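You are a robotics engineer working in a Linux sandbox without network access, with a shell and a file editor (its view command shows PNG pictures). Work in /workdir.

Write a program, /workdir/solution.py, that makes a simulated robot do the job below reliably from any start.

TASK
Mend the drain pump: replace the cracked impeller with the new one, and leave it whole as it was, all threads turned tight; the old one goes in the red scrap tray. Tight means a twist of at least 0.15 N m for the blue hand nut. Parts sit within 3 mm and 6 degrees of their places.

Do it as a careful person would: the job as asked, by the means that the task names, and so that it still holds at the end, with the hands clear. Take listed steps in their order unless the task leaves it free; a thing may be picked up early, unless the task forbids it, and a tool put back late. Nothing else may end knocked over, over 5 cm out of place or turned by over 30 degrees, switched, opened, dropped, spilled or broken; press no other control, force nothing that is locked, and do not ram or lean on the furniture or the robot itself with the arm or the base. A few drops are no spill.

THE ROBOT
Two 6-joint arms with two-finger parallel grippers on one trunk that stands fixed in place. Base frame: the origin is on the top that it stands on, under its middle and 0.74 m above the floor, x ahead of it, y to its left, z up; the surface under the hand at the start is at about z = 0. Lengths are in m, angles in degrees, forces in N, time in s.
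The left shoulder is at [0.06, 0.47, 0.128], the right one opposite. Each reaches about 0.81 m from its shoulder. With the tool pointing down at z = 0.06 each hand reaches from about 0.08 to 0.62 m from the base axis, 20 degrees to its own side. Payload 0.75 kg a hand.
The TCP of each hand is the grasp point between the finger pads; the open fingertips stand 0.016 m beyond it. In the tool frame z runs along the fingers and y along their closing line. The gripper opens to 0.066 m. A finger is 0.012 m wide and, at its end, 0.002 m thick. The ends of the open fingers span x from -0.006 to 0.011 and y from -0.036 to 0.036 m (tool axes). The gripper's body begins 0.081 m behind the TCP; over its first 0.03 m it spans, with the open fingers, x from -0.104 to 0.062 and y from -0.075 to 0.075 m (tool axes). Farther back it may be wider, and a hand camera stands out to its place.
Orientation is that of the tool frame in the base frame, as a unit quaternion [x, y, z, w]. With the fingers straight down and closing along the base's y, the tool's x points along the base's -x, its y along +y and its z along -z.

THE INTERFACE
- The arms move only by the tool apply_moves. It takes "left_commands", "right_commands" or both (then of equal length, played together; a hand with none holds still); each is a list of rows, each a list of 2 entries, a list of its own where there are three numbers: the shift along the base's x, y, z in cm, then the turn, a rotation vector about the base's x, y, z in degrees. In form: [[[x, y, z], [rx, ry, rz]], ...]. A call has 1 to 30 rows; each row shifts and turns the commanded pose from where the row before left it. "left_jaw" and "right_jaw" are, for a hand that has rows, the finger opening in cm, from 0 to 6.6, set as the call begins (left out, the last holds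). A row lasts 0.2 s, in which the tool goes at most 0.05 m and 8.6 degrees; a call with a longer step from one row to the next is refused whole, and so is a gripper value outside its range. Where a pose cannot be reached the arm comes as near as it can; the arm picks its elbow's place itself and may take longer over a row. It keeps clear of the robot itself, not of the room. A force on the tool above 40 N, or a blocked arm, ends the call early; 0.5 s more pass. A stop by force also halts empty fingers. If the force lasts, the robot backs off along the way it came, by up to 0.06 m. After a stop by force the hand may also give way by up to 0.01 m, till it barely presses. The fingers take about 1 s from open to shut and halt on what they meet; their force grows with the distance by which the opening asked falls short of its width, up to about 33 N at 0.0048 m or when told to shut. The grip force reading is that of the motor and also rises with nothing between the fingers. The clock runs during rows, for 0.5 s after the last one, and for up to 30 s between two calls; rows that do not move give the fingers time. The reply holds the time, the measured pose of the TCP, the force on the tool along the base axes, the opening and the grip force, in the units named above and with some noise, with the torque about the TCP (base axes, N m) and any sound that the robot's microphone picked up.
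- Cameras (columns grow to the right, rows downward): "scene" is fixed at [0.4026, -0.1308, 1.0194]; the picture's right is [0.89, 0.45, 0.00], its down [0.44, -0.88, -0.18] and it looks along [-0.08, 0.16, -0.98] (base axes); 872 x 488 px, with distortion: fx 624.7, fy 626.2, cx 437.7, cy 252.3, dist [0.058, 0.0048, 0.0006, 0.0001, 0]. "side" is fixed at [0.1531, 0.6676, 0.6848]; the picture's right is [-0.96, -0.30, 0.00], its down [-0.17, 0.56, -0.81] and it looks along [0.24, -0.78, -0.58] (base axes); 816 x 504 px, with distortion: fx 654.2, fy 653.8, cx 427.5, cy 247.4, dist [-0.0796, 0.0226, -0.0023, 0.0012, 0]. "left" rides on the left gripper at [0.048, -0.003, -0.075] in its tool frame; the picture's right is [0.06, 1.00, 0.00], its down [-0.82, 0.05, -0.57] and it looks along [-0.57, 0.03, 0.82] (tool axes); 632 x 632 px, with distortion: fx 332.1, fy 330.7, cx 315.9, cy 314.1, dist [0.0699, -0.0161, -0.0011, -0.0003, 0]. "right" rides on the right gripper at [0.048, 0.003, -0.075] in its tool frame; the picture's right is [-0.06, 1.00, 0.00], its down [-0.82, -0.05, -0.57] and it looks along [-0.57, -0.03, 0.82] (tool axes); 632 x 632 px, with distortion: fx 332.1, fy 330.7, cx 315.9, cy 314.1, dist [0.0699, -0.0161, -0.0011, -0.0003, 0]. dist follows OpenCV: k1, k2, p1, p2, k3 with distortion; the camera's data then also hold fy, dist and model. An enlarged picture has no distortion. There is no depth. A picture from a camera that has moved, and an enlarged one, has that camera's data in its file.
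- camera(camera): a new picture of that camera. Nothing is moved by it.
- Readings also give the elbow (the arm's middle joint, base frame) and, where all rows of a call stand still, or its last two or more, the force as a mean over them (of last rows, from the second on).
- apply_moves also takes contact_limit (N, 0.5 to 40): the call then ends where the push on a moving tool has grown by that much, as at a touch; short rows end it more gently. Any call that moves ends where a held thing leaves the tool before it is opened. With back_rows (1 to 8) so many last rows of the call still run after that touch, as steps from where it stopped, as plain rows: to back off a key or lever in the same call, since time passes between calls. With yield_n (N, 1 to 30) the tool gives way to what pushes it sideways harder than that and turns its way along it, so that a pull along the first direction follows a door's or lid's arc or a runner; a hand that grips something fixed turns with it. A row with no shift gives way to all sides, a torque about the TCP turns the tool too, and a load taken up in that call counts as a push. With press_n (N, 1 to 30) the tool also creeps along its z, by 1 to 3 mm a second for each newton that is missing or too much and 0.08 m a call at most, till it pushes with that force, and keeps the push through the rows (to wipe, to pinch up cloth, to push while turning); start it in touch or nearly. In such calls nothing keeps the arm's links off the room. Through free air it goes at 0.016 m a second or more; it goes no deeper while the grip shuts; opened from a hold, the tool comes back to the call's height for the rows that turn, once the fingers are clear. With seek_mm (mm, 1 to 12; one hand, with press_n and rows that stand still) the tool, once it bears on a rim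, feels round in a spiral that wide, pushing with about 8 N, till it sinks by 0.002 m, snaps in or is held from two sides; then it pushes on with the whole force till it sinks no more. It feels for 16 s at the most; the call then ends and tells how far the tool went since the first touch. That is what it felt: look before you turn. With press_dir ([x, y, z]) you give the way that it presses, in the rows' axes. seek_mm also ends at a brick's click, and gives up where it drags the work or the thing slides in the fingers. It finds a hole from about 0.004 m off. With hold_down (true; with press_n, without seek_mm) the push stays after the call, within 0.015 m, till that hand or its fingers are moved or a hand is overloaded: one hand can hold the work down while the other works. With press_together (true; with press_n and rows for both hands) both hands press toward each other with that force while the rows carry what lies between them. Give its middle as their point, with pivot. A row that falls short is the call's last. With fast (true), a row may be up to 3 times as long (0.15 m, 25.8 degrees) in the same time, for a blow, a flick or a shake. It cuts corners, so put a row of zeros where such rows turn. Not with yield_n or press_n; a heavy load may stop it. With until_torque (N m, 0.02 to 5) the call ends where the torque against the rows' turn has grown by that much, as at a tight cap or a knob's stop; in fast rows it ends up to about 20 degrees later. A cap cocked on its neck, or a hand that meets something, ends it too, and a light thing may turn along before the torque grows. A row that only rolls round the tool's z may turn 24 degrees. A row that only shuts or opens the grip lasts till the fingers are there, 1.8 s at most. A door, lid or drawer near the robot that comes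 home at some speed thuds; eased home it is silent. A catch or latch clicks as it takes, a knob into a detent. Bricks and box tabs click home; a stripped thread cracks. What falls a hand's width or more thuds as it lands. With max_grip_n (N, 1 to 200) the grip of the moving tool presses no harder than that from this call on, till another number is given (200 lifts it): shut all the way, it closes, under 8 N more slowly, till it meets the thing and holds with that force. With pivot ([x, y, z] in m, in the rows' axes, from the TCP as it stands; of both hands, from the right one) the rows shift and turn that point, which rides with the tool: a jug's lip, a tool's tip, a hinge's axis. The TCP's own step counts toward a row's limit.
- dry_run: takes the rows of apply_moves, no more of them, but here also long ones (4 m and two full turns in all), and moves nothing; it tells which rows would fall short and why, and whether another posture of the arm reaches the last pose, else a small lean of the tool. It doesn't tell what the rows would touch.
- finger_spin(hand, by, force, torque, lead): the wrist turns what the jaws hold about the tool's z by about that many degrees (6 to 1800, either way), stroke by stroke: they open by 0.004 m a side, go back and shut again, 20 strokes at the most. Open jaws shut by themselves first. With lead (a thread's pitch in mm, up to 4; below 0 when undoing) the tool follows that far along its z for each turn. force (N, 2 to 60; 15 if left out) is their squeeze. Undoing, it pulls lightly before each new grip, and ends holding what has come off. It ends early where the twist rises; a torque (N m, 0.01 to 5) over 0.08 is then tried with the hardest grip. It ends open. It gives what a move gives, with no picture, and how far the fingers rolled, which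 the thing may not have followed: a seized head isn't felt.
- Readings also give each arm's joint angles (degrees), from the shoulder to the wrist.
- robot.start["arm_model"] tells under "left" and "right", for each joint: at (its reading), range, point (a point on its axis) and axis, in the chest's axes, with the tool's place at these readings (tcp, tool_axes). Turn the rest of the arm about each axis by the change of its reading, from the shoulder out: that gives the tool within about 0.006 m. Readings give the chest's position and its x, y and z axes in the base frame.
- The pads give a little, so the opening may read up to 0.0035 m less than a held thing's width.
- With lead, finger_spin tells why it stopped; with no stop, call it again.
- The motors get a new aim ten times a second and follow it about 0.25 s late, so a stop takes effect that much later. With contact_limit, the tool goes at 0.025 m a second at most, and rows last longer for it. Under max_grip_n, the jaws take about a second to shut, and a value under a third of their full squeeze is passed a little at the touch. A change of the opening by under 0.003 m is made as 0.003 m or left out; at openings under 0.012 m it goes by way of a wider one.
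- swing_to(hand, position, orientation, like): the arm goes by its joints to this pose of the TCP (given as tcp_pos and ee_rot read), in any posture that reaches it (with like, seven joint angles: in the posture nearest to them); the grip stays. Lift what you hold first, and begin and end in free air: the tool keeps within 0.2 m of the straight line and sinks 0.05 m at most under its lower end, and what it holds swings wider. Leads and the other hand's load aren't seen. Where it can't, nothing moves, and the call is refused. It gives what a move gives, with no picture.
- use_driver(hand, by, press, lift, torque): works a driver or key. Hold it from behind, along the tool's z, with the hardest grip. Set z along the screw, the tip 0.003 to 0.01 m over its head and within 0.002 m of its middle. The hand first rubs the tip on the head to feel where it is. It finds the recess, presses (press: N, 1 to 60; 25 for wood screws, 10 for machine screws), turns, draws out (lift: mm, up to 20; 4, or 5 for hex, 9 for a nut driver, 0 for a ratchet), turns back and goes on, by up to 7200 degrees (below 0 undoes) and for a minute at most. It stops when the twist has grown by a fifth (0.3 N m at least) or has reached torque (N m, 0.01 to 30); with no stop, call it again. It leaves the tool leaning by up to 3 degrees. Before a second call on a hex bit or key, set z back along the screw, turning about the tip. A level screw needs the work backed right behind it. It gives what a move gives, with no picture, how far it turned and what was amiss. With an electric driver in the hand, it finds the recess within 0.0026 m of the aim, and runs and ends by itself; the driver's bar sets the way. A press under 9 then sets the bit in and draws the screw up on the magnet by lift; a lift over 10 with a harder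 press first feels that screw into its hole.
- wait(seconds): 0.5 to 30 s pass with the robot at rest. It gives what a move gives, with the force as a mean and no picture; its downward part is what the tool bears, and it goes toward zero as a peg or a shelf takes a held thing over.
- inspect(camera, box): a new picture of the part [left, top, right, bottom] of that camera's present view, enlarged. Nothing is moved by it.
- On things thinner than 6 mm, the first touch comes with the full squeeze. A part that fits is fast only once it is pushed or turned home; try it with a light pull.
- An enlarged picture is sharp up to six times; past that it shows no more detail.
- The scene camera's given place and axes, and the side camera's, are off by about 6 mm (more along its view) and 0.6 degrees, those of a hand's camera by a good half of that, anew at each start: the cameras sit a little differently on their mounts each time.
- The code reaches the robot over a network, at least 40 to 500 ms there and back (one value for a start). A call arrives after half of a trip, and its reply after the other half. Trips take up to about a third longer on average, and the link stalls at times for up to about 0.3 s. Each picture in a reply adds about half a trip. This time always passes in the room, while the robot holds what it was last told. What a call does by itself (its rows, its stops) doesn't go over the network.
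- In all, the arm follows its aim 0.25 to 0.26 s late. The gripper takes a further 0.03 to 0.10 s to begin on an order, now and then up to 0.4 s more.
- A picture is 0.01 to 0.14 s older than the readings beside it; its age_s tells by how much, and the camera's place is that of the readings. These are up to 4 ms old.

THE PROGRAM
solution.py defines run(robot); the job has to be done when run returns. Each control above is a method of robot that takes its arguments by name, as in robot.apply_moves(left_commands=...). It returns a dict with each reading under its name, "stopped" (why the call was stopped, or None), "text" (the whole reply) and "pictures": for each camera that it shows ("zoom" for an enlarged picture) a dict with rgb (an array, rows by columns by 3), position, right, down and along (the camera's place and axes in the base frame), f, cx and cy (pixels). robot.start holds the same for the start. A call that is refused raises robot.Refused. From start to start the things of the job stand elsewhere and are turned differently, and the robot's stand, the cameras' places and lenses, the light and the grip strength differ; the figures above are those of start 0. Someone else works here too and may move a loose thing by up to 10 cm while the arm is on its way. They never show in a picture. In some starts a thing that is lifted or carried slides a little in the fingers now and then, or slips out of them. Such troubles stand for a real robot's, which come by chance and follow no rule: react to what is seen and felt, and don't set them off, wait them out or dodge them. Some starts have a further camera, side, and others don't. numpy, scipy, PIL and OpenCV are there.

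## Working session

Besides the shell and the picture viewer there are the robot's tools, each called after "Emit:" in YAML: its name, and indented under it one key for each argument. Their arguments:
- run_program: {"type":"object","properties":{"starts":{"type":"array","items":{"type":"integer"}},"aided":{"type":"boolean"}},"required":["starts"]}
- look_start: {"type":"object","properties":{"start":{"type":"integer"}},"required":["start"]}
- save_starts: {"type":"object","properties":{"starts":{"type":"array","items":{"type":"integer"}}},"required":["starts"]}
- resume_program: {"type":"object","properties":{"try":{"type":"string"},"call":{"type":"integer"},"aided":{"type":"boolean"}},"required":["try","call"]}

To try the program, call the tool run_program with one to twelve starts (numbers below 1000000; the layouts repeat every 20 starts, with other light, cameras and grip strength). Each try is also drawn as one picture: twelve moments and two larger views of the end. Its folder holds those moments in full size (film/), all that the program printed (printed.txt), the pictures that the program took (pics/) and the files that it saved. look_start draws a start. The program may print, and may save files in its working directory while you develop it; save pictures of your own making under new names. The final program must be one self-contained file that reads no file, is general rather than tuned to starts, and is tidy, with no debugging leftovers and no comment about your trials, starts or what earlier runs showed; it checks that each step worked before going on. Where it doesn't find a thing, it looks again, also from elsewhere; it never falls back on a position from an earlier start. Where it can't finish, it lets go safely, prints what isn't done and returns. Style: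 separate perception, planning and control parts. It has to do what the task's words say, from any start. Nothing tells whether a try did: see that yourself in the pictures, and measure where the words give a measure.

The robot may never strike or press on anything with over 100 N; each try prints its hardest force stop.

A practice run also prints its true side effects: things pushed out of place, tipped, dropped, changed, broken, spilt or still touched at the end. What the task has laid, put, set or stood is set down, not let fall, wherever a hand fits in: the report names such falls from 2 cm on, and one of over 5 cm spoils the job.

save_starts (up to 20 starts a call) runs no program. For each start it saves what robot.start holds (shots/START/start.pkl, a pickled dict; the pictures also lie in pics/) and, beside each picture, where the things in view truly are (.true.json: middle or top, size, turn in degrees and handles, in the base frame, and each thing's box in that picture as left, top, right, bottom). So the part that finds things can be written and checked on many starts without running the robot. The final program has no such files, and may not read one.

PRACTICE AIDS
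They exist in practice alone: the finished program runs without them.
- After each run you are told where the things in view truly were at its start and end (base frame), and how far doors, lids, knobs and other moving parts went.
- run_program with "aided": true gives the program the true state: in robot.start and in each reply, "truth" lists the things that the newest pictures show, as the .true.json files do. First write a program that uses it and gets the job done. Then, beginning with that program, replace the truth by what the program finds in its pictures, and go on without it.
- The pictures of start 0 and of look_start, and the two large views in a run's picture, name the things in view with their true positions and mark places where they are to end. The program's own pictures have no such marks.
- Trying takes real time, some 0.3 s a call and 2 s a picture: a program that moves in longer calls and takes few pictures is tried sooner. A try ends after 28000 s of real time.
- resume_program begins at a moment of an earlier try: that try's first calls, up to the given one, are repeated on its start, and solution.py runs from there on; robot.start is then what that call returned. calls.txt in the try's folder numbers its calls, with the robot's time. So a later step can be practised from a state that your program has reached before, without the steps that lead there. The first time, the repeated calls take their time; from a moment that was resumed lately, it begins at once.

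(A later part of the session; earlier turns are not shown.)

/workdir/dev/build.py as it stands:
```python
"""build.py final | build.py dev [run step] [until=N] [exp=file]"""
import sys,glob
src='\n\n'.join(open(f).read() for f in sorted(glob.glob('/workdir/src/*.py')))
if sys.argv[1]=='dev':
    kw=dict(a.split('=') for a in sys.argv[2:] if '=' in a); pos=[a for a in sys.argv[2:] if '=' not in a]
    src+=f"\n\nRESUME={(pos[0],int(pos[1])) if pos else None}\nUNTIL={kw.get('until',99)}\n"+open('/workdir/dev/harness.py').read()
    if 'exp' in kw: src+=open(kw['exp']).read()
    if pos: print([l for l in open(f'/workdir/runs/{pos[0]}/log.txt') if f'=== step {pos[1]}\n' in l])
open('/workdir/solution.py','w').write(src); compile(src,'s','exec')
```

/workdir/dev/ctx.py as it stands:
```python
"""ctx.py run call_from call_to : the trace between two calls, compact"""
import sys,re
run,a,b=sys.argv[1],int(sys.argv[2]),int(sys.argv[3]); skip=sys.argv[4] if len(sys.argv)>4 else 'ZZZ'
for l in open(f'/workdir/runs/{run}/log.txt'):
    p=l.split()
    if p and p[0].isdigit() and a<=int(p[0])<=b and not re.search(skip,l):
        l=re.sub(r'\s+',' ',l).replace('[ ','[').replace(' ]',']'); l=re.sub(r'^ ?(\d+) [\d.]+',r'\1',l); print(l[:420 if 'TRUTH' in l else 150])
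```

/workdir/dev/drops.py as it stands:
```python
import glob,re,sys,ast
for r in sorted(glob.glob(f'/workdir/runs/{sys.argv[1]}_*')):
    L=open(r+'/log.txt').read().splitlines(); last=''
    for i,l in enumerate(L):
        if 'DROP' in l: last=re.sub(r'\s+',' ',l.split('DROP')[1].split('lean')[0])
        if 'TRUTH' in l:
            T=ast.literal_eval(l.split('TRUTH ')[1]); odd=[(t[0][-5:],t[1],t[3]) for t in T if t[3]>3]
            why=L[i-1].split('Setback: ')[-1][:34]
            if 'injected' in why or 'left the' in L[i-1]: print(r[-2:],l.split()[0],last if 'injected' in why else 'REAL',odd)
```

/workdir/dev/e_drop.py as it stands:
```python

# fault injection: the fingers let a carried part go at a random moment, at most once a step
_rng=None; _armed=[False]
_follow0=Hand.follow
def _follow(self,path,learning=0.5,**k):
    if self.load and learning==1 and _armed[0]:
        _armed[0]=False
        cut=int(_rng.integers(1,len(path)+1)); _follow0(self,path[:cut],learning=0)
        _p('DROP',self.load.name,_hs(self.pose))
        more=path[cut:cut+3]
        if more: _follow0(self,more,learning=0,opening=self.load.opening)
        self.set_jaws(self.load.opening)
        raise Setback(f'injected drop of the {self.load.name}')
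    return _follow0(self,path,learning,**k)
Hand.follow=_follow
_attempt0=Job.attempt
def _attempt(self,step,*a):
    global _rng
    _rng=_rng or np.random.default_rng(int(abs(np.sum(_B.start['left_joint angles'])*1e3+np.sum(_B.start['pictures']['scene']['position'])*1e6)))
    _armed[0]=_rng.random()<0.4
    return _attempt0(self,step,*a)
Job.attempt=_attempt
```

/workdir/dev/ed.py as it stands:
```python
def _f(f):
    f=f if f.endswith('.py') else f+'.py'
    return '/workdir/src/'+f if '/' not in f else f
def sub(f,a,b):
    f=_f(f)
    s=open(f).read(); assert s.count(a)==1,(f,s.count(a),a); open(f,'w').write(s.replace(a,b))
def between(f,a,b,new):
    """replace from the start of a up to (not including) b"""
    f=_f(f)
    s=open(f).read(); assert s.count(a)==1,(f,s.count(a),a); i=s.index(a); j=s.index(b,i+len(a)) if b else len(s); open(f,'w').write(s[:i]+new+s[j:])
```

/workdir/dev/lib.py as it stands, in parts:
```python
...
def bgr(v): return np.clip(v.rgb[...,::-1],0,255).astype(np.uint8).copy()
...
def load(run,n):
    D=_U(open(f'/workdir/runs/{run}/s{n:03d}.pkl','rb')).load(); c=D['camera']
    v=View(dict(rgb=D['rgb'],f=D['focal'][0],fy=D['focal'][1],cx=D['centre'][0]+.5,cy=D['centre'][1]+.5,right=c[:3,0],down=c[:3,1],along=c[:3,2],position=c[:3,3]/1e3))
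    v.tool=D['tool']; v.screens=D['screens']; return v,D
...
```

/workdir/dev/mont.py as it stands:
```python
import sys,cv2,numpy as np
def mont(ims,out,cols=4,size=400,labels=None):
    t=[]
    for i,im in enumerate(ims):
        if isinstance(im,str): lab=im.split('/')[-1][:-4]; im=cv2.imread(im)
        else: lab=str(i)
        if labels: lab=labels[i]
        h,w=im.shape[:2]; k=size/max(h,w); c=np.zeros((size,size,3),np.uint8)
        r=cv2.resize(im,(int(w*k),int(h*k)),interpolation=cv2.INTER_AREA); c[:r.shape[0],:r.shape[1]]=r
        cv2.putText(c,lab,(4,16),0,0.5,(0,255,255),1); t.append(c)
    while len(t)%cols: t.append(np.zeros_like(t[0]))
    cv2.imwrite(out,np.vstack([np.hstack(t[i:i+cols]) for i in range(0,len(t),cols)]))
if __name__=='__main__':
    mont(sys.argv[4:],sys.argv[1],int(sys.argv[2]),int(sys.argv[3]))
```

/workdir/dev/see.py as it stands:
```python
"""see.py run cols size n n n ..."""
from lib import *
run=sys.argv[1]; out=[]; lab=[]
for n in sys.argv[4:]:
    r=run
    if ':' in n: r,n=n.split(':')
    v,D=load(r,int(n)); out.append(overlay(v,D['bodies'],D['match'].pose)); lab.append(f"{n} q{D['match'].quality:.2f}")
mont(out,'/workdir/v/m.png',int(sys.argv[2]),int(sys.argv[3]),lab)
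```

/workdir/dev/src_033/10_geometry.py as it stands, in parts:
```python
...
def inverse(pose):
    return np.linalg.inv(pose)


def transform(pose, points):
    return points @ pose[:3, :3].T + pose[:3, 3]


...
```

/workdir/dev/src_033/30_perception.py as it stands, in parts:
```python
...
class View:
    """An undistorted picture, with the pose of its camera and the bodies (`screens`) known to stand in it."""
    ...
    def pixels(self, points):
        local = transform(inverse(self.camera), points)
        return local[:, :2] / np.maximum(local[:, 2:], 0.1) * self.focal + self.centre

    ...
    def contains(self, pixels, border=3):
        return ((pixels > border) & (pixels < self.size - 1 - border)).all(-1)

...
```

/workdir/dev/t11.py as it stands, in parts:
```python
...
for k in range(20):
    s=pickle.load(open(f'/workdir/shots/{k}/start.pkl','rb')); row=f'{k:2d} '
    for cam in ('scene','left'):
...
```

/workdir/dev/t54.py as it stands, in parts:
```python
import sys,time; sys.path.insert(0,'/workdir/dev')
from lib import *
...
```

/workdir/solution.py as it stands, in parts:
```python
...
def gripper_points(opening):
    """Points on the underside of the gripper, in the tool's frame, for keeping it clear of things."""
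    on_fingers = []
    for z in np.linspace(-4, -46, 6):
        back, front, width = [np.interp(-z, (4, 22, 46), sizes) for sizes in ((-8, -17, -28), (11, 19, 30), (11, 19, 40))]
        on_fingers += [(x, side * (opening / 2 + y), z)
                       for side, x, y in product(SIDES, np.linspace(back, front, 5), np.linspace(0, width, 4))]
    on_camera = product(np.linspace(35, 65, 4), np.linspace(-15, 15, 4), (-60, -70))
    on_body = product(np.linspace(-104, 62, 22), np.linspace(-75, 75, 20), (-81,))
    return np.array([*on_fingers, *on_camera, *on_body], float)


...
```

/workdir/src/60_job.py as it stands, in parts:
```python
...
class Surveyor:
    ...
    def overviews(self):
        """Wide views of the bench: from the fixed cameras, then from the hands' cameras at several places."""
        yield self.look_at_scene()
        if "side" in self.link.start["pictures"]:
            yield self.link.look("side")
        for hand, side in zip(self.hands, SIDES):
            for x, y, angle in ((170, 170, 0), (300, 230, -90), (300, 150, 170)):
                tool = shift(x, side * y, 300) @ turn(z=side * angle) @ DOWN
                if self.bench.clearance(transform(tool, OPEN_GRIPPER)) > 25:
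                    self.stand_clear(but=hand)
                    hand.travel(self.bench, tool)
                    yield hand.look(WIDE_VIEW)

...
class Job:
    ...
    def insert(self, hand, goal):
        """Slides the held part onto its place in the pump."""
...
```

```bash
cd /workdir && cp solution.py dev/sol_035.py && cp -r src dev/src_035 && PYTHONPATH=dev python3 - <<'E'
from ed import *
sub('20_shapes','''    on_fingers = []
    for z in np.linspace(-4, -46, 6):
        back, front, width = [np.interp(-z, (4, 22, 46), sizes) for sizes in ((-8, -17, -28), (11, 19, 30), (11, 19, 40))]
''','''    on_fingers, backs, fronts, widths = [], (-8, -17, -28), (11, 19, 30), (11, 19, 40)
    for z in np.linspace(-4, -46, 6):
        back, front, width = [np.interp(-z, (4, 22, 46), sizes) for sizes in (backs, fronts, widths)]
''')
E
python3 dev/build.py dev exp=dev/e_drop.py
```

```text
(no output)
```

Emit:
run_program:
  starts: [52,73,80,81,82,84,86,88,91,94,97,98]
  aided: true

```text
start 52: the program ran to its end; ended at 838 s after 494 calls; force stops 0; side effects: none; picture: runs/036_start52/film.png
truly, at the start (base frame, m): new impeller middle [0.127, 0.081, 0.014], turned 35.0 degrees; fluff sieve middle [0.28, 0.1, 0.103], turned -90.0 degrees; pump cover middle [0.28, 0.1, 0.121], turned -90.0 degrees; blue hand nut middle [0.28, 0.166, 0.113], turned -90.0 degrees; blue hand nut middle [0.28, 0.034, 0.113], turned -90.0 degrees; red scrap tray top [0.28, -0.24, 0.003], turned -90.0 degrees; red scrap tray middle [0.28, -0.24, 0.018], turned -90.0 degrees; leaflet middle [0.526, 0.021, 0.133], turned -108.0 degrees
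truly, at the end (base frame, m): new impeller middle [0.281, 0.1, 0.092], turned 29.0 degrees; fluff sieve middle [0.209, 0.333, 0.022], turned -162.0 degrees; pump cover middle [0.356, 0.19, 0.027], turned -106.0 degrees; blue hand nut middle [0.326, 0.324, 0.013], turned -153.0 degrees; blue hand nut middle [0.423, 0.258, 0.013], turned -12.0 degrees; cracked impeller middle [0.283, -0.24, 0.018], turned -152.0 degrees; red scrap tray top [0.28, -0.24, 0.003], turned -90.0 degrees; red scrap tray middle [0.28, -0.24, 0.018], turned -90.0 degrees
219 Setback: injected drop of the cover.
257 Setback: injected drop of the sieve.
334 Setback: injected drop of the new impeller.
402 Setback: injected drop of the sieve.
415 Setback: no hand can take the sieve to its place.
428 Setback: no hand can take the sieve to its place.
441 Setback: no hand can take the sieve to its place.
454 Setback: no hand can take the sieve to its place.
467 Setback: no hand can take the sieve to its place.
480 Setback: no hand can take the sieve to its place.
493 Setback: no hand can take the sieve to its place.
494 FAILED at step 7

start 73: the program ran to its end; ended at 1354 s after 1010 calls; force stops 0; side effects: none; picture: runs/036_start73/film.png
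truly, at the start (base frame, m): new impeller middle [0.322, -0.026, 0.014], turned -43.0 degrees; fluff sieve middle [0.28, 0.1, 0.103], turned -90.0 degrees; pump cover middle [0.28, 0.1, 0.121], turned -90.0 degrees; blue hand nut middle [0.28, 0.166, 0.113], turned -90.0 degrees; blue hand nut middle [0.28, 0.034, 0.113], turned -90.0 degrees; red scrap tray top [0.28, -0.24, 0.003], turned -90.0 degrees; red scrap tray middle [0.28, -0.24, 0.018], turned -90.0 degrees; leaflet middle [0.565, -0.02, 0.133], turned -85.0 degrees
truly, at the end (base frame, m): new impeller middle [0.28, 0.1, 0.092], turned -91.0 degrees; fluff sieve middle [0.279, 0.1, 0.103], turned -89.0 degrees; pump cover middle [0.279, 0.099, 0.121], turned -91.0 degrees; blue hand nut middle [0.28, 0.166, 0.113], turned -112.0 degrees; blue hand nut middle [0.28, 0.034, 0.113], turned -14.0 degrees; cracked impeller middle [0.278, -0.239, 0.018], turned -151.0 degrees; red scrap tray top [0.28, -0.24, 0.003], turned -90.0 degrees; red scrap tray middle [0.28, -0.24, 0.018], turned -90.0 degrees
198 Setback: injected drop of the hand nut.
394 Setback: the new impeller has swivelled in the fingers.
556 Setback: injected drop of the cover.
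771 Setback: injected drop of the hand nut.
866 Setback: the hand nut isn't where it was.
880 Setback: the hand nut isn't where it was.
1010 DONE

start 80: the program ran to its end; ended at 773 s after 502 calls; force stops 0; side effects: dp old was dropped, not set down; picture: runs/036_start80/film.png
truly, at the start (base frame, m): new impeller middle [0.47, -0.011, 0.014], turned -56.0 degrees; fluff sieve middle [0.33, 0.05, 0.103], turned -90.0 degrees; pump cover middle [0.33, 0.05, 0.121], turned -90.0 degrees; blue hand nut middle [0.33, 0.116, 0.113], turned -90.0 degrees; blue hand nut middle [0.33, -0.016, 0.113], turned -90.0 degrees; red scrap tray top [0.441, -0.142, 0.003], turned -90.0 degrees; red scrap tray middle [0.441, -0.142, 0.018], turned -90.0 degrees
truly, at the end (base frame, m): new impeller middle [0.47, -0.011, 0.014], turned -56.0 degrees; fluff sieve middle [0.158, 0.166, 0.022], turned 156.0 degrees; pump cover middle [0.052, 0.079, 0.027], turned -70.0 degrees; blue hand nut middle [0.454, 0.201, 0.013], turned 162.0 degrees; blue hand nut middle [0.424, -0.049, 0.013], turned 140.0 degrees; cracked impeller middle [0.533, 0.16, 0.014], turned 35.0 degrees; red scrap tray top [0.441, -0.142, 0.003], turned -90.0 degrees; leaflet middle [0.687, 0.11, 0.133], turned -84.0 degrees; red scrap tray middle [0.441, -0.142, 0.018], turned -90.0 degrees
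105 Setback: injected drop of the hand nut.
205 Setback: injected drop of the hand nut.
250 Setback: injected drop of the cover.
311 Setback: injected drop of the sieve.
361 Setback: injected drop of the cracked impeller.
381 Setback: the cracked impeller isn't where it was.
401 Setback: the cracked impeller isn't where it was.
421 Setback: the cracked impeller isn't where it was.
441 Setback: the cracked impeller isn't where it was.
461 Setback: the cracked impeller isn't where it was.
481 Setback: the cracked impeller isn't where it was.
501 Setback: the cracked impeller isn't where it was.
502 FAILED at step 5

start 81: the program ran to its end; ended at 581 s after 429 calls; force stops 0; side effects: dp old was dropped, not set down; picture: runs/036_start81/film.png
truly, at the start (base frame, m): new impeller middle [0.227, -0.075, 0.014], turned 140.0 degrees; fluff sieve middle [0.33, 0.05, 0.103], turned -90.0 degrees; pump cover middle [0.33, 0.05, 0.121], turned -90.0 degrees; blue hand nut middle [0.33, 0.116, 0.113], turned -90.0 degrees; blue hand nut middle [0.33, -0.016, 0.113], turned -90.0 degrees; red scrap tray top [0.417, -0.151, 0.003], turned 41.0 degrees; red scrap tray middle [0.417, -0.151, 0.018], turned 41.0 degrees
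truly, at the end (base frame, m): new impeller middle [0.226, -0.081, 0.014], turned 138.0 degrees; fluff sieve middle [0.266, -0.093, 0.028], turned 28.0 degrees; pump cover middle [0.322, 0.264, 0.027], turned -91.0 degrees; blue hand nut middle [0.182, 0.181, 0.013], turned -159.0 degrees; blue hand nut middle [0.14, -0.019, 0.013], turned -159.0 degrees; cracked impeller middle [0.363, -0.04, 0.014], turned -137.0 degrees; red scrap tray top [0.417, -0.151, 0.003], turned 41.0 degrees; red scrap tray middle [0.417, -0.151, 0.018], turned 41.0 degrees; leaflet middle [0.657, -0.02, 0.133], turned -83.0 degrees
273 Setback: injected drop of the sieve.
316 Setback: injected drop of the cracked impeller.
332 Setback: no hand can take the cracked impeller to its place.
348 Setback: no hand can take the cracked impeller to its place.
364 Setback: no hand can take the cracked impeller to its place.
380 Setback: no hand can take the cracked impeller to its place.
396 Setback: no hand can take the cracked impeller to its place.
412 Setback: no hand can take the cracked impeller to its place.
428 Setback: no hand can take the cracked impeller to its place.
429 FAILED at step 5

start 82: the program ran to its end; ended at 810 s after 512 calls; force stops 2, the hardest at 59 N; side effects: dp old was dropped, not set down; picture: runs/036_start82/film.png
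truly, at the start (base frame, m): new impeller middle [0.097, -0.111, 0.014], turned 160.0 degrees; fluff sieve middle [0.28, 0.05, 0.103], turned -90.0 degrees; pump cover middle [0.28, 0.05, 0.121], turned -90.0 degrees; blue hand nut middle [0.28, 0.116, 0.113], turned -90.0 degrees; blue hand nut middle [0.28, -0.016, 0.113], turned -90.0 degrees; red scrap tray top [0.28, -0.29, 0.003], turned -90.0 degrees; red scrap tray middle [0.28, -0.29, 0.018], turned -90.0 degrees; leaflet middle [0.66, 0.093, 0.133], turned -88.0 degrees
truly, at the end (base frame, m): new impeller middle [0.097, -0.111, 0.014], turned 160.0 degrees; fluff sieve middle [0.223, 0.238, 0.015], turned -91.0 degrees; pump cover middle [0.422, 0.198, 0.027], turned -91.0 degrees; blue hand nut middle [0.101, 0.137, 0.013], turned -156.0 degrees; blue hand nut middle [0.419, -0.135, 0.013], turned -168.0 degrees; cracked impeller middle [0.303, -0.148, 0.014], turned 120.0 degrees; red scrap tray top [0.28, -0.29, 0.003], turned -90.0 degrees; red scrap tray middle [0.28, -0.29, 0.018], turned -90.0 degrees; leaflet middle [0.66, 0.093, 0.133], turned -88.0 degrees
105 Setback: injected drop of the hand nut.
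130 Setback: the left hand was held up (stopped in row 8 (left hand): the force on the tool passed its limit at 59 N (the readings are
254 Setback: injected drop of the hand nut.
377 Setback: injected drop of the cracked impeller.
397 Setback: the cracked impeller isn't where it was.
417 Setback: the cracked impeller isn't where it was.
433 Setback: no hand can take the cracked impeller to its place.
460 Setback: the cracked impeller isn't where it was.
481 Setback: the right hand was held up (stopped in row 2 (right hand): the force on the tool passed its limit at 49 N (the readings a
492 Setback: no hand can take the cracked impeller to its place.
511 Setback: the cracked impeller isn't where it was.
512 FAILED at step 5

start 84: the program ran to its end; ended at 1312 s after 969 calls; force stops 0; side effects: none; picture: runs/036_start84/film.png
truly, at the start (base frame, m): new impeller middle [0.406, -0.033, 0.014], turned -80.0 degrees; fluff sieve middle [0.33, 0.05, 0.103], turned -90.0 degrees; pump cover middle [0.33, 0.05, 0.121], turned -90.0 degrees; blue hand nut middle [0.33, 0.116, 0.113], turned -90.0 degrees; blue hand nut middle [0.33, -0.016, 0.113], turned -90.0 degrees; red scrap tray top [0.261, -0.156, 0.003], turned 116.0 degrees; red scrap tray middle [0.261, -0.156, 0.018], turned 116.0 degrees; leaflet middle [0.604, 0.085, 0.133], turned -87.0 degrees
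truly, at the end (base frame, m): new impeller middle [0.33, 0.051, 0.092], turned -150.0 degrees; fluff sieve middle [0.33, 0.051, 0.103], turned -93.0 degrees; pump cover middle [0.331, 0.05, 0.121], turned -90.0 degrees; blue hand nut middle [0.33, 0.116, 0.113], turned 165.0 degrees; blue hand nut middle [0.33, -0.016, 0.113], turned 2.0 degrees; cracked impeller middle [0.262, -0.155, 0.018], turned -124.0 degrees; red scrap tray top [0.261, -0.157, 0.003], turned 116.0 degrees; red scrap tray middle [0.261, -0.157, 0.018], turned 116.0 degrees
100 Setback: injected drop of the hand nut.
191 Setback: injected drop of the hand nut.
272 Setback: injected drop of the sieve.
424 Setback: injected drop of the sieve.
521 Setback: injected drop of the cover.
770 Setback: injected drop of the hand nut.
806 Setback: something is in the way of the hand nut.
969 DONE

start 86: the program ran to its end; ended at 973 s after 629 calls; force stops 0; side effects: dp old was dropped, not set down; picture: runs/036_start86/film.png
truly, at the start (base frame, m): new impeller middle [0.237, -0.052, 0.014], turned 159.0 degrees; fluff sieve middle [0.33, 0.0, 0.103], turned -90.0 degrees; pump cover middle [0.33, 0.0, 0.121], turned -90.0 degrees; blue hand nut middle [0.33, 0.066, 0.113], turned -90.0 degrees; blue hand nut middle [0.33, -0.066, 0.113], turned -90.0 degrees; red scrap tray top [0.439, -0.184, 0.003], turned -97.0 degrees; red scrap tray middle [0.439, -0.184, 0.018], turned -97.0 degrees; leaflet middle [0.677, 0.112, 0.133], turned -88.0 degrees
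truly, at the end (base frame, m): new impeller middle [0.237, -0.052, 0.014], turned 159.0 degrees; fluff sieve middle [0.322, -0.338, 0.015], turned -90.0 degrees; pump cover middle [0.119, -0.118, 0.027], turned -92.0 degrees; blue hand nut middle [0.293, 0.115, 0.013], turned -55.0 degrees; blue hand nut middle [0.241, -0.179, 0.013], turned -158.0 degrees; cracked impeller middle [0.461, 0.009, 0.014], turned -53.0 degrees; red scrap tray top [0.439, -0.185, 0.003], turned -97.0 degrees; red scrap tray middle [0.439, -0.185, 0.018], turned -97.0 degrees
103 Setback: injected drop of the hand nut.
268 Setback: injected drop of the sieve.
308 Setback: injected drop of the cracked impeller.
356 Setback: the cracked impeller is nowhere to be seen.
405 Setback: the cracked impeller is nowhere to be seen.
433 Setback: no hand can take the cracked impeller to its place.
481 Setback: the cracked impeller is nowhere to be seen.
530 Setback: the cracked impeller is nowhere to be seen.
579 Setback: the cracked impeller is nowhere to be seen.
628 Setback: the cracked impeller is nowhere to be seen.
629 FAILED at step 5

start 88: the program ran to its end; ended at 555 s after 347 calls; force stops 0; side effects: none; picture: runs/036_start88/film.png
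truly, at the start (base frame, m): new impeller middle [0.1, 0.106, 0.014], turned -21.0 degrees; fluff sieve middle [0.23, 0.1, 0.103], turned -90.0 degrees; pump cover middle [0.23, 0.1, 0.121], turned -90.0 degrees; blue hand nut middle [0.23, 0.166, 0.113], turned -90.0 degrees; blue hand nut middle [0.23, 0.034, 0.113], turned -90.0 degrees; red scrap tray top [0.23, -0.24, 0.003], turned -90.0 degrees; leaflet middle [0.48, 0.2, 0.133], turned -104.0 degrees; red scrap tray middle [0.23, -0.24, 0.018], turned -90.0 degrees
truly, at the end (base frame, m): new impeller middle [0.1, 0.106, 0.014], turned -21.0 degrees; fluff sieve middle [0.23, 0.1, 0.103], turned -90.0 degrees; pump cover middle [0.23, 0.1, 0.121], turned -90.0 degrees; blue hand nut middle [0.33, 0.709, 0.013], turned 68.0 degrees; blue hand nut middle [0.23, 0.034, 0.113], turned -90.0 degrees; red scrap tray top [0.23, -0.24, 0.003], turned -90.0 degrees; red scrap tray middle [0.23, -0.24, 0.018], turned -90.0 degrees; leaflet middle [0.48, 0.2, 0.133], turned -104.0 degrees
95 Setback: injected drop of the hand nut.
130 Setback: the hand nut is nowhere to be seen.
166 Setback: the hand nut is nowhere to be seen.
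202 Setback: the hand nut is nowhere to be seen.
238 Setback: the hand nut is nowhere to be seen.
274 Setback: the hand nut is nowhere to be seen.
310 Setback: the hand nut is nowhere to be seen.
346 Setback: the hand nut is nowhere to be seen.
347 FAILED at step 1

start 91: the program ran to its end; ended at 1232 s after 784 calls; force stops 0; side effects: dp old was dropped, not set down; picture: runs/036_start91/film.png
truly, at the start (base frame, m): new impeller middle [0.155, 0.133, 0.014], turned 165.0 degrees; fluff sieve middle [0.28, 0.1, 0.103], turned -90.0 degrees; pump cover middle [0.28, 0.1, 0.121], turned -90.0 degrees; blue hand nut middle [0.28, 0.166, 0.113], turned -90.0 degrees; blue hand nut middle [0.28, 0.034, 0.113], turned -90.0 degrees; red scrap tray top [0.28, -0.24, 0.003], turned -90.0 degrees; red scrap tray middle [0.28, -0.24, 0.018], turned -90.0 degrees; leaflet middle [0.62, -0.031, 0.133], turned -79.0 degrees
truly, at the end (base frame, m): new impeller middle [0.281, 0.1, 0.092], turned 146.0 degrees; fluff sieve middle [0.279, 0.1, 0.103], turned -89.0 degrees; pump cover middle [0.281, 0.099, 0.121], turned -90.0 degrees; blue hand nut middle [0.28, 0.166, 0.113], turned -119.0 degrees; blue hand nut middle [0.28, 0.034, 0.113], turned 19.0 degrees; cracked impeller middle [0.279, -0.241, 0.018], turned -151.0 degrees; red scrap tray top [0.28, -0.24, 0.003], turned -90.0 degrees; red scrap tray middle [0.28, -0.24, 0.018], turned -90.0 degrees
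297 Setback: injected drop of the cracked impeller.
335 Setback: injected drop of the new impeller.
395 Setback: injected drop of the sieve.
473 Setback: injected drop of the cover.
651 Setback: the hand nut isn't where it was.
784 DONE

start 94: the program ran to its end; ended at 1028 s after 806 calls; force stops 0; side effects: none; picture: runs/036_start94/film.png
truly, at the start (base frame, m): new impeller middle [0.152, -0.047, 0.014], turned -173.0 degrees; fluff sieve middle [0.18, 0.1, 0.103], turned -90.0 degrees; pump cover middle [0.18, 0.1, 0.121], turned -90.0 degrees; blue hand nut middle [0.18, 0.166, 0.113], turned -90.0 degrees; blue hand nut middle [0.18, 0.034, 0.113], turned -90.0 degrees; red scrap tray top [0.18, -0.24, 0.003], turned -90.0 degrees; leaflet middle [0.512, 0.081, 0.133], turned -78.0 degrees; red scrap tray middle [0.18, -0.24, 0.018], turned -90.0 degrees
truly, at the end (base frame, m): new impeller middle [0.181, 0.1, 0.092], turned -90.0 degrees; fluff sieve middle [0.18, 0.1, 0.103], turned -88.0 degrees; pump cover middle [0.181, 0.1, 0.121], turned -90.0 degrees; blue hand nut middle [0.18, 0.166, 0.113], turned -106.0 degrees; blue hand nut middle [0.18, 0.034, 0.113], turned -17.0 degrees; cracked impeller middle [0.185, -0.238, 0.018], turned -150.0 degrees; red scrap tray top [0.18, -0.24, 0.003], turned -90.0 degrees; red scrap tray middle [0.18, -0.24, 0.018], turned -90.0 degrees
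227 Setback: injected drop of the cover.
270 Setback: injected drop of the sieve.
339 Setback: injected drop of the cracked impeller.
406 Setback: injected drop of the new impeller.
806 DONE

start 97: the program ran to its end; ended at 570 s after 339 calls; force stops 1, the hardest at 40 N; side effects: none; picture: runs/036_start97/film.png
truly, at the start (base frame, m): new impeller middle [0.305, -0.084, 0.014], turned -148.0 degrees; fluff sieve middle [0.23, 0.1, 0.103], turned -90.0 degrees; pump cover middle [0.23, 0.1, 0.121], turned -90.0 degrees; blue hand nut middle [0.23, 0.166, 0.113], turned -90.0 degrees; blue hand nut middle [0.23, 0.034, 0.113], turned -90.0 degrees; red scrap tray top [0.23, -0.24, 0.003], turned -90.0 degrees; red scrap tray middle [0.23, -0.24, 0.018], turned -90.0 degrees; leaflet middle [0.549, 0.016, 0.133], turned -72.0 degrees
truly, at the end (base frame, m): new impeller middle [0.305, -0.084, 0.014], turned -148.0 degrees; fluff sieve middle [0.23, 0.1, 0.103], turned -90.0 degrees; pump cover middle [0.23, 0.1, 0.121], turned -90.0 degrees; blue hand nut middle [0.019, 0.081, 0.013], turned -99.0 degrees; blue hand nut middle [0.23, 0.034, 0.113], turned -87.0 degrees; red scrap tray top [0.23, -0.24, 0.003], turned -90.0 degrees; red scrap tray middle [0.23, -0.24, 0.018], turned -90.0 degrees; leaflet middle [0.549, 0.016, 0.133], turned -72.0 degrees
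98 Setback: injected drop of the hand nut.
138 Setback: the hand nut is nowhere to be seen.
179 Setback: the hand nut is nowhere to be seen.
202 Setback: the hand nut isn't where it was.
242 Setback: the hand nut is nowhere to be seen.
274 Setback: the right hand was held up (stopped in row 4 (right hand): the force on the tool passed its limit at 40 N (the readings a
315 Setback: the hand nut is nowhere to be seen.
338 Setback: the hand nut isn't where it was.
339 FAILED at step 1

start 98: the program ran to its end; ended at 1202 s after 904 calls; force stops 0; side effects: none; picture: runs/036_start98/film.png
truly, at the start (base frame, m): new impeller middle [0.431, 0.03, 0.014], turned -37.0 degrees; fluff sieve middle [0.33, 0.1, 0.103], turned -90.0 degrees; pump cover middle [0.33, 0.1, 0.121], turned -90.0 degrees; blue hand nut middle [0.33, 0.166, 0.113], turned -90.0 degrees; blue hand nut middle [0.33, 0.034, 0.113], turned -90.0 degrees; red scrap tray top [0.33, -0.111, 0.003], turned -6.0 degrees; red scrap tray middle [0.33, -0.111, 0.018], turned -6.0 degrees
truly, at the end (base frame, m): new impeller middle [0.331, 0.1, 0.092], turned 30.0 degrees; fluff sieve middle [0.33, 0.099, 0.103], turned -92.0 degrees; pump cover middle [0.33, 0.101, 0.121], turned -90.0 degrees; blue hand nut middle [0.33, 0.166, 0.113], turned -86.0 degrees; blue hand nut middle [0.33, 0.034, 0.113], turned 26.0 degrees; cracked impeller middle [0.333, -0.112, 0.018], turned -157.0 degrees; red scrap tray top [0.33, -0.111, 0.003], turned -6.0 degrees
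100 Setback: injected drop of the hand nut.
412 Setback: the sieve doesn't sit on its place.
519 Setback: injected drop of the cover.
584 Setback: injected drop of the hand nut.
904 DONE
```

```bash
cd /workdir; python3 dev/drops.py 036 | cut -c1-170; python3 dev/ctx.py 036_start80 362 382 'travel|settle|step miss|corr|look_from' | cut -c1-330
```

```text
52 220  cover [346.6 171.6 201.1]  []
52 258  sieve [386.9 243.8 163.7]  []
52 335  new impeller [159.7 94.2 160.8]  []
52 403  sieve [345.7 209.6 180.4]  [('sieve', [209, 333, 22], 127), ('d nut', [326, 324, 13], 90)]
73 199  hand nut [249.7 56.4 183.6]  [('d nut', [253, -107, 13], 90)]
73 557  cover [102.8 199.1 173.8]  [('d nut', [253, -107, 13], 90)]
73 772  hand nut [156. -53.8 98.8]  [('d nut', [128, -144, 13], 180)]
80 106  hand nut [308.7 139.7 188.3]  [('d nut', [454, 201, 13], 180)]
80 206  hand nut [303.1 -16.4 186.2]  [('d nut', [454, 201, 13], 180), ('d nut', [424, -49, 13], 60)]
80 251  cover [323.2 68.5 203.6]  [('d nut', [454, 201, 13], 180), ('d nut', [424, -49, 13], 60)]
80 312  sieve [327.2 72.4 187.6]  [('sieve', [158, 166, 22], 127), ('d nut', [454, 201, 13], 180), ('d nut', [424, -49, 13], 60)]
80 362  cracked impeller [331. 52.1 156.9]  [('sieve', [158, 166, 22], 127), ('d nut', [454, 201, 13], 180), ('d nut', [424, -49, 13], 60), ('eller', [533, 160, 14], 132)
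81 274  sieve [297.3 46. 166.7]  [('sieve', [266, -93, 28], 24)]
81 317  cracked impeller [396. -73. 187.9]  [('sieve', [266, -93, 28], 24), ('eller', [363, -40, 14], 132)]
82 106  hand nut [278.2 119.6 177.5]  []
82 255  hand nut [ 329.1 -101.6 182.4]  [('d nut', [419, -135, 13], 90)]
82 378  cracked impeller [ 311.2 -111.8 201.1]  [('d nut', [419, -135, 13], 90), ('eller', [305, -165, 14], 132)]
84 101  hand nut [274.4 129.4 187.5]  [('d nut', [264, 136, 13], 180)]
84 192  hand nut [146.7 -15.4 187.3]  [('d nut', [264, 136, 13], 180)]
84 273  sieve [329.9 50.2 155.7]  [('d nut', [264, 136, 13], 180)]
84 425  sieve [383. 238.8 124.5]  [('d nut', [264, 136, 13], 180)]
84 522  cover [163.3 85. 203.8]  [('d nut', [264, 136, 13], 180)]
84 771  hand nut [280.1 -38.8 181. ]  [('d nut', [255, -39, 13], 90)]
86 104  hand nut [290.6 113.2 189.6]  []
86 269  sieve [ 318.3 -337.7 166.3]  []
86 309  cracked impeller [ 408.6 -107.4 185. ]  [('eller', [461, 9, 14], 132)]
88 96  hand nut [236.9 187.2 181.1]  [('d nut', [330, 709, 13], 180)]
91 298  cracked impeller [ 271.4 -240.3 171.3]  []
91 336  new impeller [200.4 115.6 160.6]  []
91 396  sieve [340. 211.7 182.5]  []
91 474  cover [348. 154.7 217.1]  []
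94 228  cover [264.6 80.3 194.7]  []
94 271  sieve [187.6 98.3 205.9]  [('sieve', [216, 70, 108], 9)]
94 340  cracked impeller [184. 102.3 141.3]  []
94 407  new impeller [157.1 -40.5 85.4]  []
97 99  hand nut [228.6 165.6 177.3]  [('d nut', [19, 81, 13], 90)]
98 101  hand nut [234.4 149.3 185.2]  []
98 520  cover [439.3 260. 198.2]  []
98 585  hand nut [326. 165.9 176.7]  [('d nut', [483, 387, 20], 87)]
362 TRUTH [('impeller', [470, -11, 14], -56.0, 0), ('ff sieve', [158, 166, 22], 156.0, 127), ('mp cover', [52, 79, 27], -70.0, 0), ('hand nut', [454, 201, 13], 162.0, 180), ('hand nut', [424, -49, 13], 140.0, 60), ('impeller', [533, 160, 14], 35.0, 132), ('rap tray', [441, -142, 18], -90.0, 0)] 
362 > free_hands 
367 > scrap cracked impeller 
367 > take_stock 
370 > search_for cracked impeller 
371 > finds_at cracked impeller 
371 > align left w=48.8 
374 search#78 PUMP 1 q=0.98 n=897 d [-0. -0.1 -0.2] [-0. 0. -0.] at [332.1 53.8 -0.2] 
377 search#79 IMPELLER 1 q=0.24 n=231 d [3.5 1.2 -8.7] [-1. -1.5 30.7] at [529.5 159.2 -13.7] 
377 search#80 IMPELLER 1 q=0.19 n=228 d [2.7 4.1 -4.4] [-1.1 -0.5 46.6] at [528.7 162.1 0.6] 
377 search#81 IMPELLER 1 q=0.91 n=49 d [12.2 11. 9.8] [-1.2 1.6 -135.9] at [528.8 169. 28.8] 
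377 search#82 IMPELLER 1 q=0.89 n=49 d [11. 10.8 -0.2] [5.5 -33.8 -161.5] at [527.6 168.8 28.8] 
377 > fetch cracked impeller 
377 > reach_for cracked impeller 
377 plan ('left', '[513.4 154.8 22.9] lean[29.6 27.3] yaw43', '->', '[162.9 -58.3 39.7] lean[-35.1 -20.3] yaw30', True) 
381 search#83 IMPELLER 1 q=0.14 n=182 d [-1. -0.5 -7.2] [0.1 0. -2.3] at [527.8 168.5 21.6] 
381 search#84 IMPELLER 1 q=0.29 n=147 d [8. -2.3 29.1] [-11.2 -11.1 -14.] at [536.8 166.7 49.9] 
381 !! Setback: the cracked impeller isn't where it was. 
382 TRUTH [('impeller', [470, -11, 14], -56.0, 0), ('ff sieve', [158, 166, 22], 156.0, 127), ('mp cover', [52, 79, 27], -70.0, 0), ('hand nut', [454, 201, 13], 162.0, 180), ('hand nut', [424, -49, 13], 140.0, 60), ('impeller', [533, 160, 14], 35.0, 132), ('rap tray', [441, -142, 18], -90.0, 0)] 
382 > free_hands 
```

```bash
cd /workdir && python3 dev/ctx.py 036_start82 378 398 'travel|settle|step miss|corr|look_from' | cut -c1-330; echo; python3 dev/ctx.py 036_start86 309 357 'travel|settle|step miss|corr|look_from' | cut -c1-330 | head -50
```

```text
378 TRUTH [('impeller', [97, -111, 14], 160.0, 0), ('ff sieve', [223, 238, 15], -91.0, 0), ('mp cover', [422, 198, 27], -91.0, 0), ('hand nut', [101, 137, 13], -156.0, 0), ('hand nut', [419, -135, 13], -168.0, 90), ('impeller', [305, -165, 14], 130.0, 132), ('rap tray', [280, -290, 18], -90.0, 0)] 
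378 > free_hands 
383 > scrap cracked impeller 
383 > take_stock 
386 > search_for cracked impeller 
387 > finds_at cracked impeller 
387 > align right w=43.4 
390 search#61 PUMP 1 q=0.89 n=807 d [-1.5 3. -0.] [0.4 0.2 0.4] at [277.1 55.8 -0.] 
393 search#62 IMPELLER 1 q=0.32 n=230 d [-1.6 1.5 8.3] [-0.8 -1.4 14.5] at [304.4 -166.5 3.3] 
393 search#63 IMPELLER 1 q=0.33 n=228 d [-1.8 1.6 -0.3] [0.2 -1.4 14.7] at [304.2 -166.4 4.7] 
393 search#64 IMPELLER 1 q=0.88 n=48 d [0. -1.4 7.3] [0.8 -0.4 43.5] at [296.7 -169.4 26.4] 
393 search#65 IMPELLER 1 q=0.86 n=47 d [-0.6 -1.7 -1.7] [2.5 1.6 41.2] at [296.1 -169.7 27.4] 
393 > fetch cracked impeller 
393 > reach_for cracked impeller 
393 plan ('right', '[310.1 -156.4 22.3] lean[-20.2 -19.5] yaw44', '->', '[229.3 -140. 19.7] lean[-28.6 -0.] yaw0', True) 
397 search#66 IMPELLER 1 q=0.75 n=37 d [1.4 0.6 0.2] [0. 0.2 -6.9] at [298. -168.8 26.5] 
397 search#67 IMPELLER 1 q=0.75 n=37 d [1.4 0.6 7.7] [-0.1 0.1 -6.6] at [298.1 -168.8 26.1] 
397 !! Setback: the cracked impeller isn't where it was. 
398 TRUTH [('impeller', [97, -111, 14], 160.0, 0), ('ff sieve', [223, 238, 15], -91.0, 0), ('mp cover', [422, 198, 27], -91.0, 0), ('hand nut', [101, 137, 13], -156.0, 0), ('hand nut', [419, -135, 13], -168.0, 90), ('impeller', [305, -165, 14], 130.0, 132), ('rap tray', [280, -290, 18], -90.0, 0)] 
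398 > free_hands 

309 TRUTH [('impeller', [237, -52, 14], 159.0, 0), ('ff sieve', [322, -338, 15], -90.0, 0), ('mp cover', [119, -118, 27], -92.0, 0), ('hand nut', [293, 115, 13], -55.0, 0), ('hand nut', [241, -179, 13], -158.0, 0), ('impeller', [461, 9, 14], -53.0, 132), ('rap tray', [439, -185, 18], -97.0, 0)] 
309 > free_hands 
314 > scrap cracked impeller 
314 > take_stock 
317 > search_for cracked impeller 
318 > finds_at cracked impeller 
318 > align left w=42.7 
321 search#43 PUMP 1 q=0.96 n=831 d [0.2 -0.2 -0.4] [0.1 -0.1 0.] at [328.5 -1. -0.4] 
324 search#44 IMPELLER 1 q=0.25 n=227 d [2.3 0. -0.5] [-0.5 -1. 46.9] at [472.3 4. -5.5] 
324 search#45 IMPELLER 1 q=0.26 n=203 d [-13.4 -17. -5.2] [1.3 1.1 24.2] at [456.6 -13. -0.2] 
324 search#46 IMPELLER 1 q=0.58 n=34 d [-3. 17.7 -10.9] [-1.6 4.7 -41.7] at [457.7 21.7 8.1] 
324 search#47 IMPELLER 1 q=0.41 n=40 d [-10.5 18.7 -8.3] [18.7 -9. -58.6] at [450.1 22.7 20.8] 
324 > finds_on_pump cracked impeller 
329 search#48 PUMP 1 q=0.96 n=812 d [-0.6 0. -0.1] [0. 0.1 -0.] at [327.8 -0.7 -0.1] 
329 search#49 IMPELLER 1 q=0.38 n=226 d [-5. -1.1 12.3] [2.3 0.8 31.4] at [323.4 -1.9 90.3] 
330 > finds_at cracked impeller 
335 search#50 IMPELLER 1 q=0.31 n=223 d [3.6 -3.5 -4.8] [-1.2 1.2 29.] at [471.6 0.5 -9.8] 
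335 search#51 IMPELLER 1 q=0.25 n=202 d [-11.6 -15.9 -4.1] [0.2 2.2 35.7] at [456.4 -11.9 0.9] 
335 search#52 IMPELLER 1 q=0.43 n=40 d [-4. 15.1 -5.8] [20.9 -7.8 -59.8] at [454.6 19.1 13.2] 
335 search#53 IMPELLER 1 q=0.42 n=39 d [-7.7 17.7 -9.4] [20.9 -7.7 -59.8] at [450.9 21.7 19.7] 
356 !! Setback: the cracked impeller is nowhere to be seen. 
357 TRUTH [('impeller', [237, -52, 14], 159.0, 0), ('ff sieve', [322, -338, 15], -90.0, 0), ('mp cover', [119, -118, 27], -92.0, 0), ('hand nut', [293, 115, 13], -55.0, 0), ('hand nut', [241, -179, 13], -158.0, 0), ('impeller', [461, 9, 14], -53.0, 132), ('rap tray', [439, -185, 18], -97.0, 0)] 
357 > free_hands 
```

```bash
cd /workdir && python3 dev/see.py 036_start80 3 520 81 83 036_start82:64 036_start82:66 036_start86:46 036_start86:52
```

```text
(no output)
```

View /workdir/v/m.png

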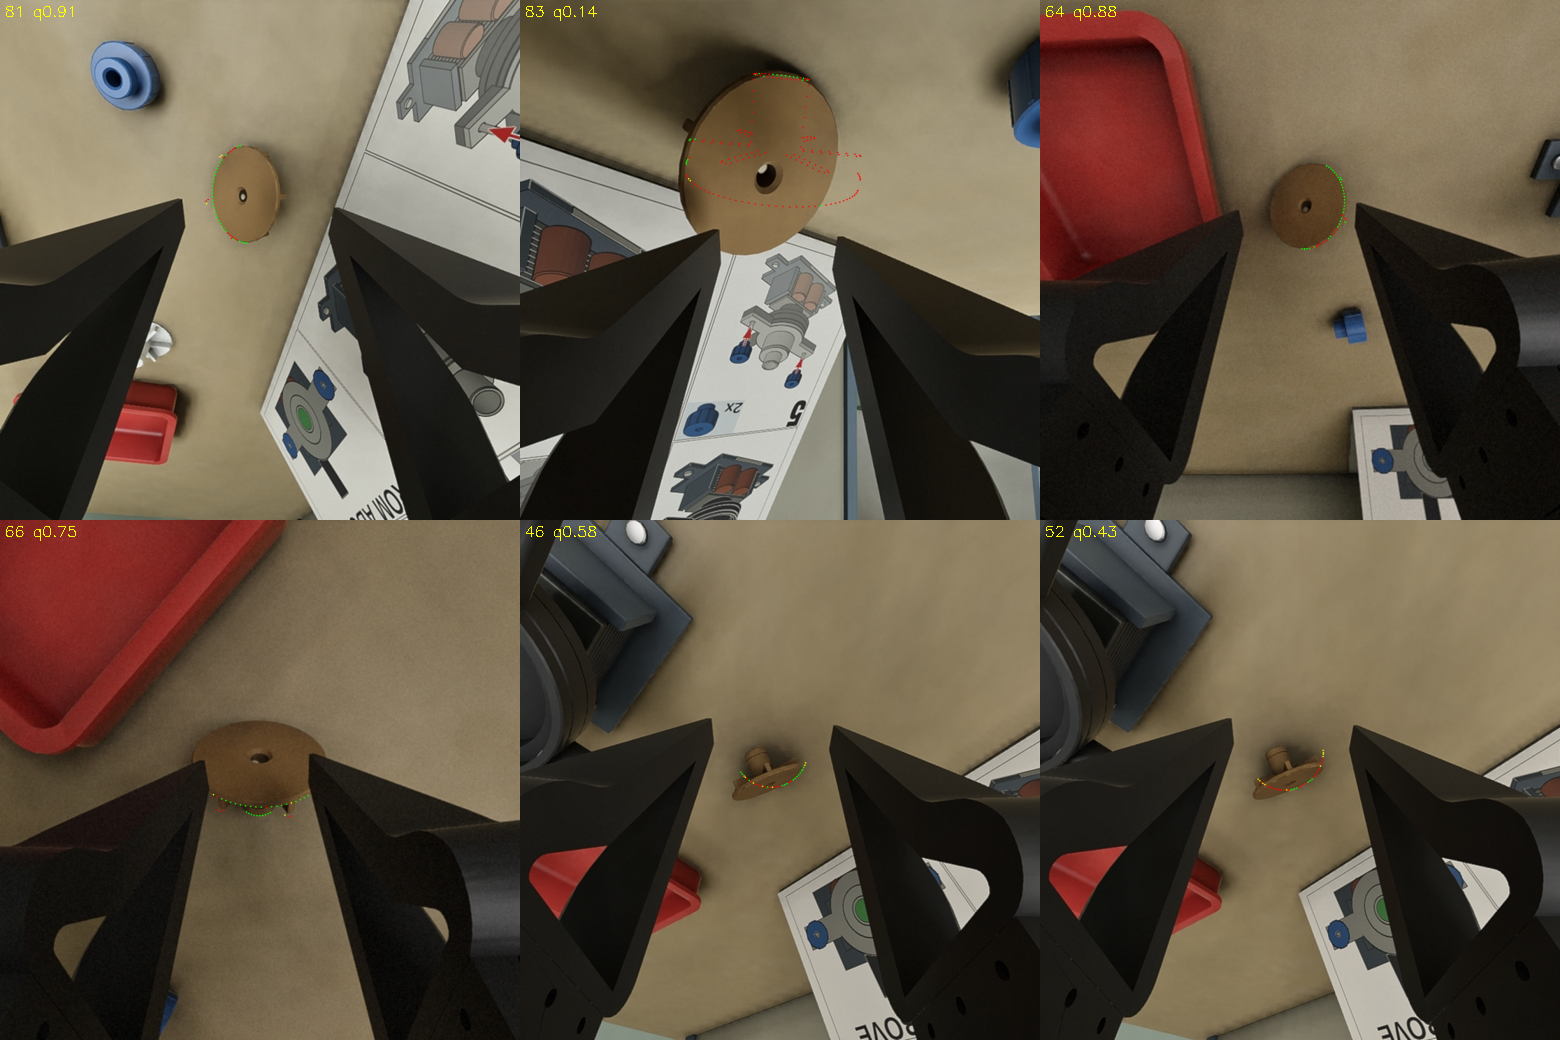

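```bash
cd /workdir && ls shots | tr '\n' ' '; cat > dev/t59.py <<'E'
import sys; sys.path.insert(0,'/workdir/dev')
from lib import *
import json
G=np.moveaxis(np.mgrid[-200:1000:4.,-1000:1000:4.,0:1][...,0],0,-1); out=[]
for k in sys.argv[1:]:
    S=pickle.load(open(f'/workdir/shots/{k}/start.pkl','rb')); im=np.zeros((*G.shape[:2],3),np.uint8)
    for c in ('left','right','side','scene'):
        if c not in S['pictures']: continue
        v=View(S['pictures'][c]); P=G.reshape(-1,3); u=v.pixels(P).reshape(*G.shape[:2],2).astype(np.float32)
        ok=v.contains(u)&(transform(inverse(v.camera),P)[:,2].reshape(G.shape[:2])>50)
        im[ok]=cv2.remap(bgr(v),u,None,cv2.INTER_LINEAR)[ok]
    for y in (-750,-570,570,750): im[::4,int((y+1000)/4)]=(0,0,255)
    for x in (0,700): im[int((x+200)/4),::4]=(0,0,255)
    im=im[::-1,::-1].copy(); cv2.putText(im,k,(4,20),0,0.7,(0,255,255),2); out.append(im)
cv2.imwrite('/workdir/v/m.png',np.vstack([np.hstack(out[i:i+3]) for i in range(0,len(out),3)]))
E
python3 dev/t59.py 0 2 6 8 9 14 15 17 18
```

```text
0 1 10 11 12 13 14 15 16 17 18 19 2 3 4 5 6 7 8 9 
```

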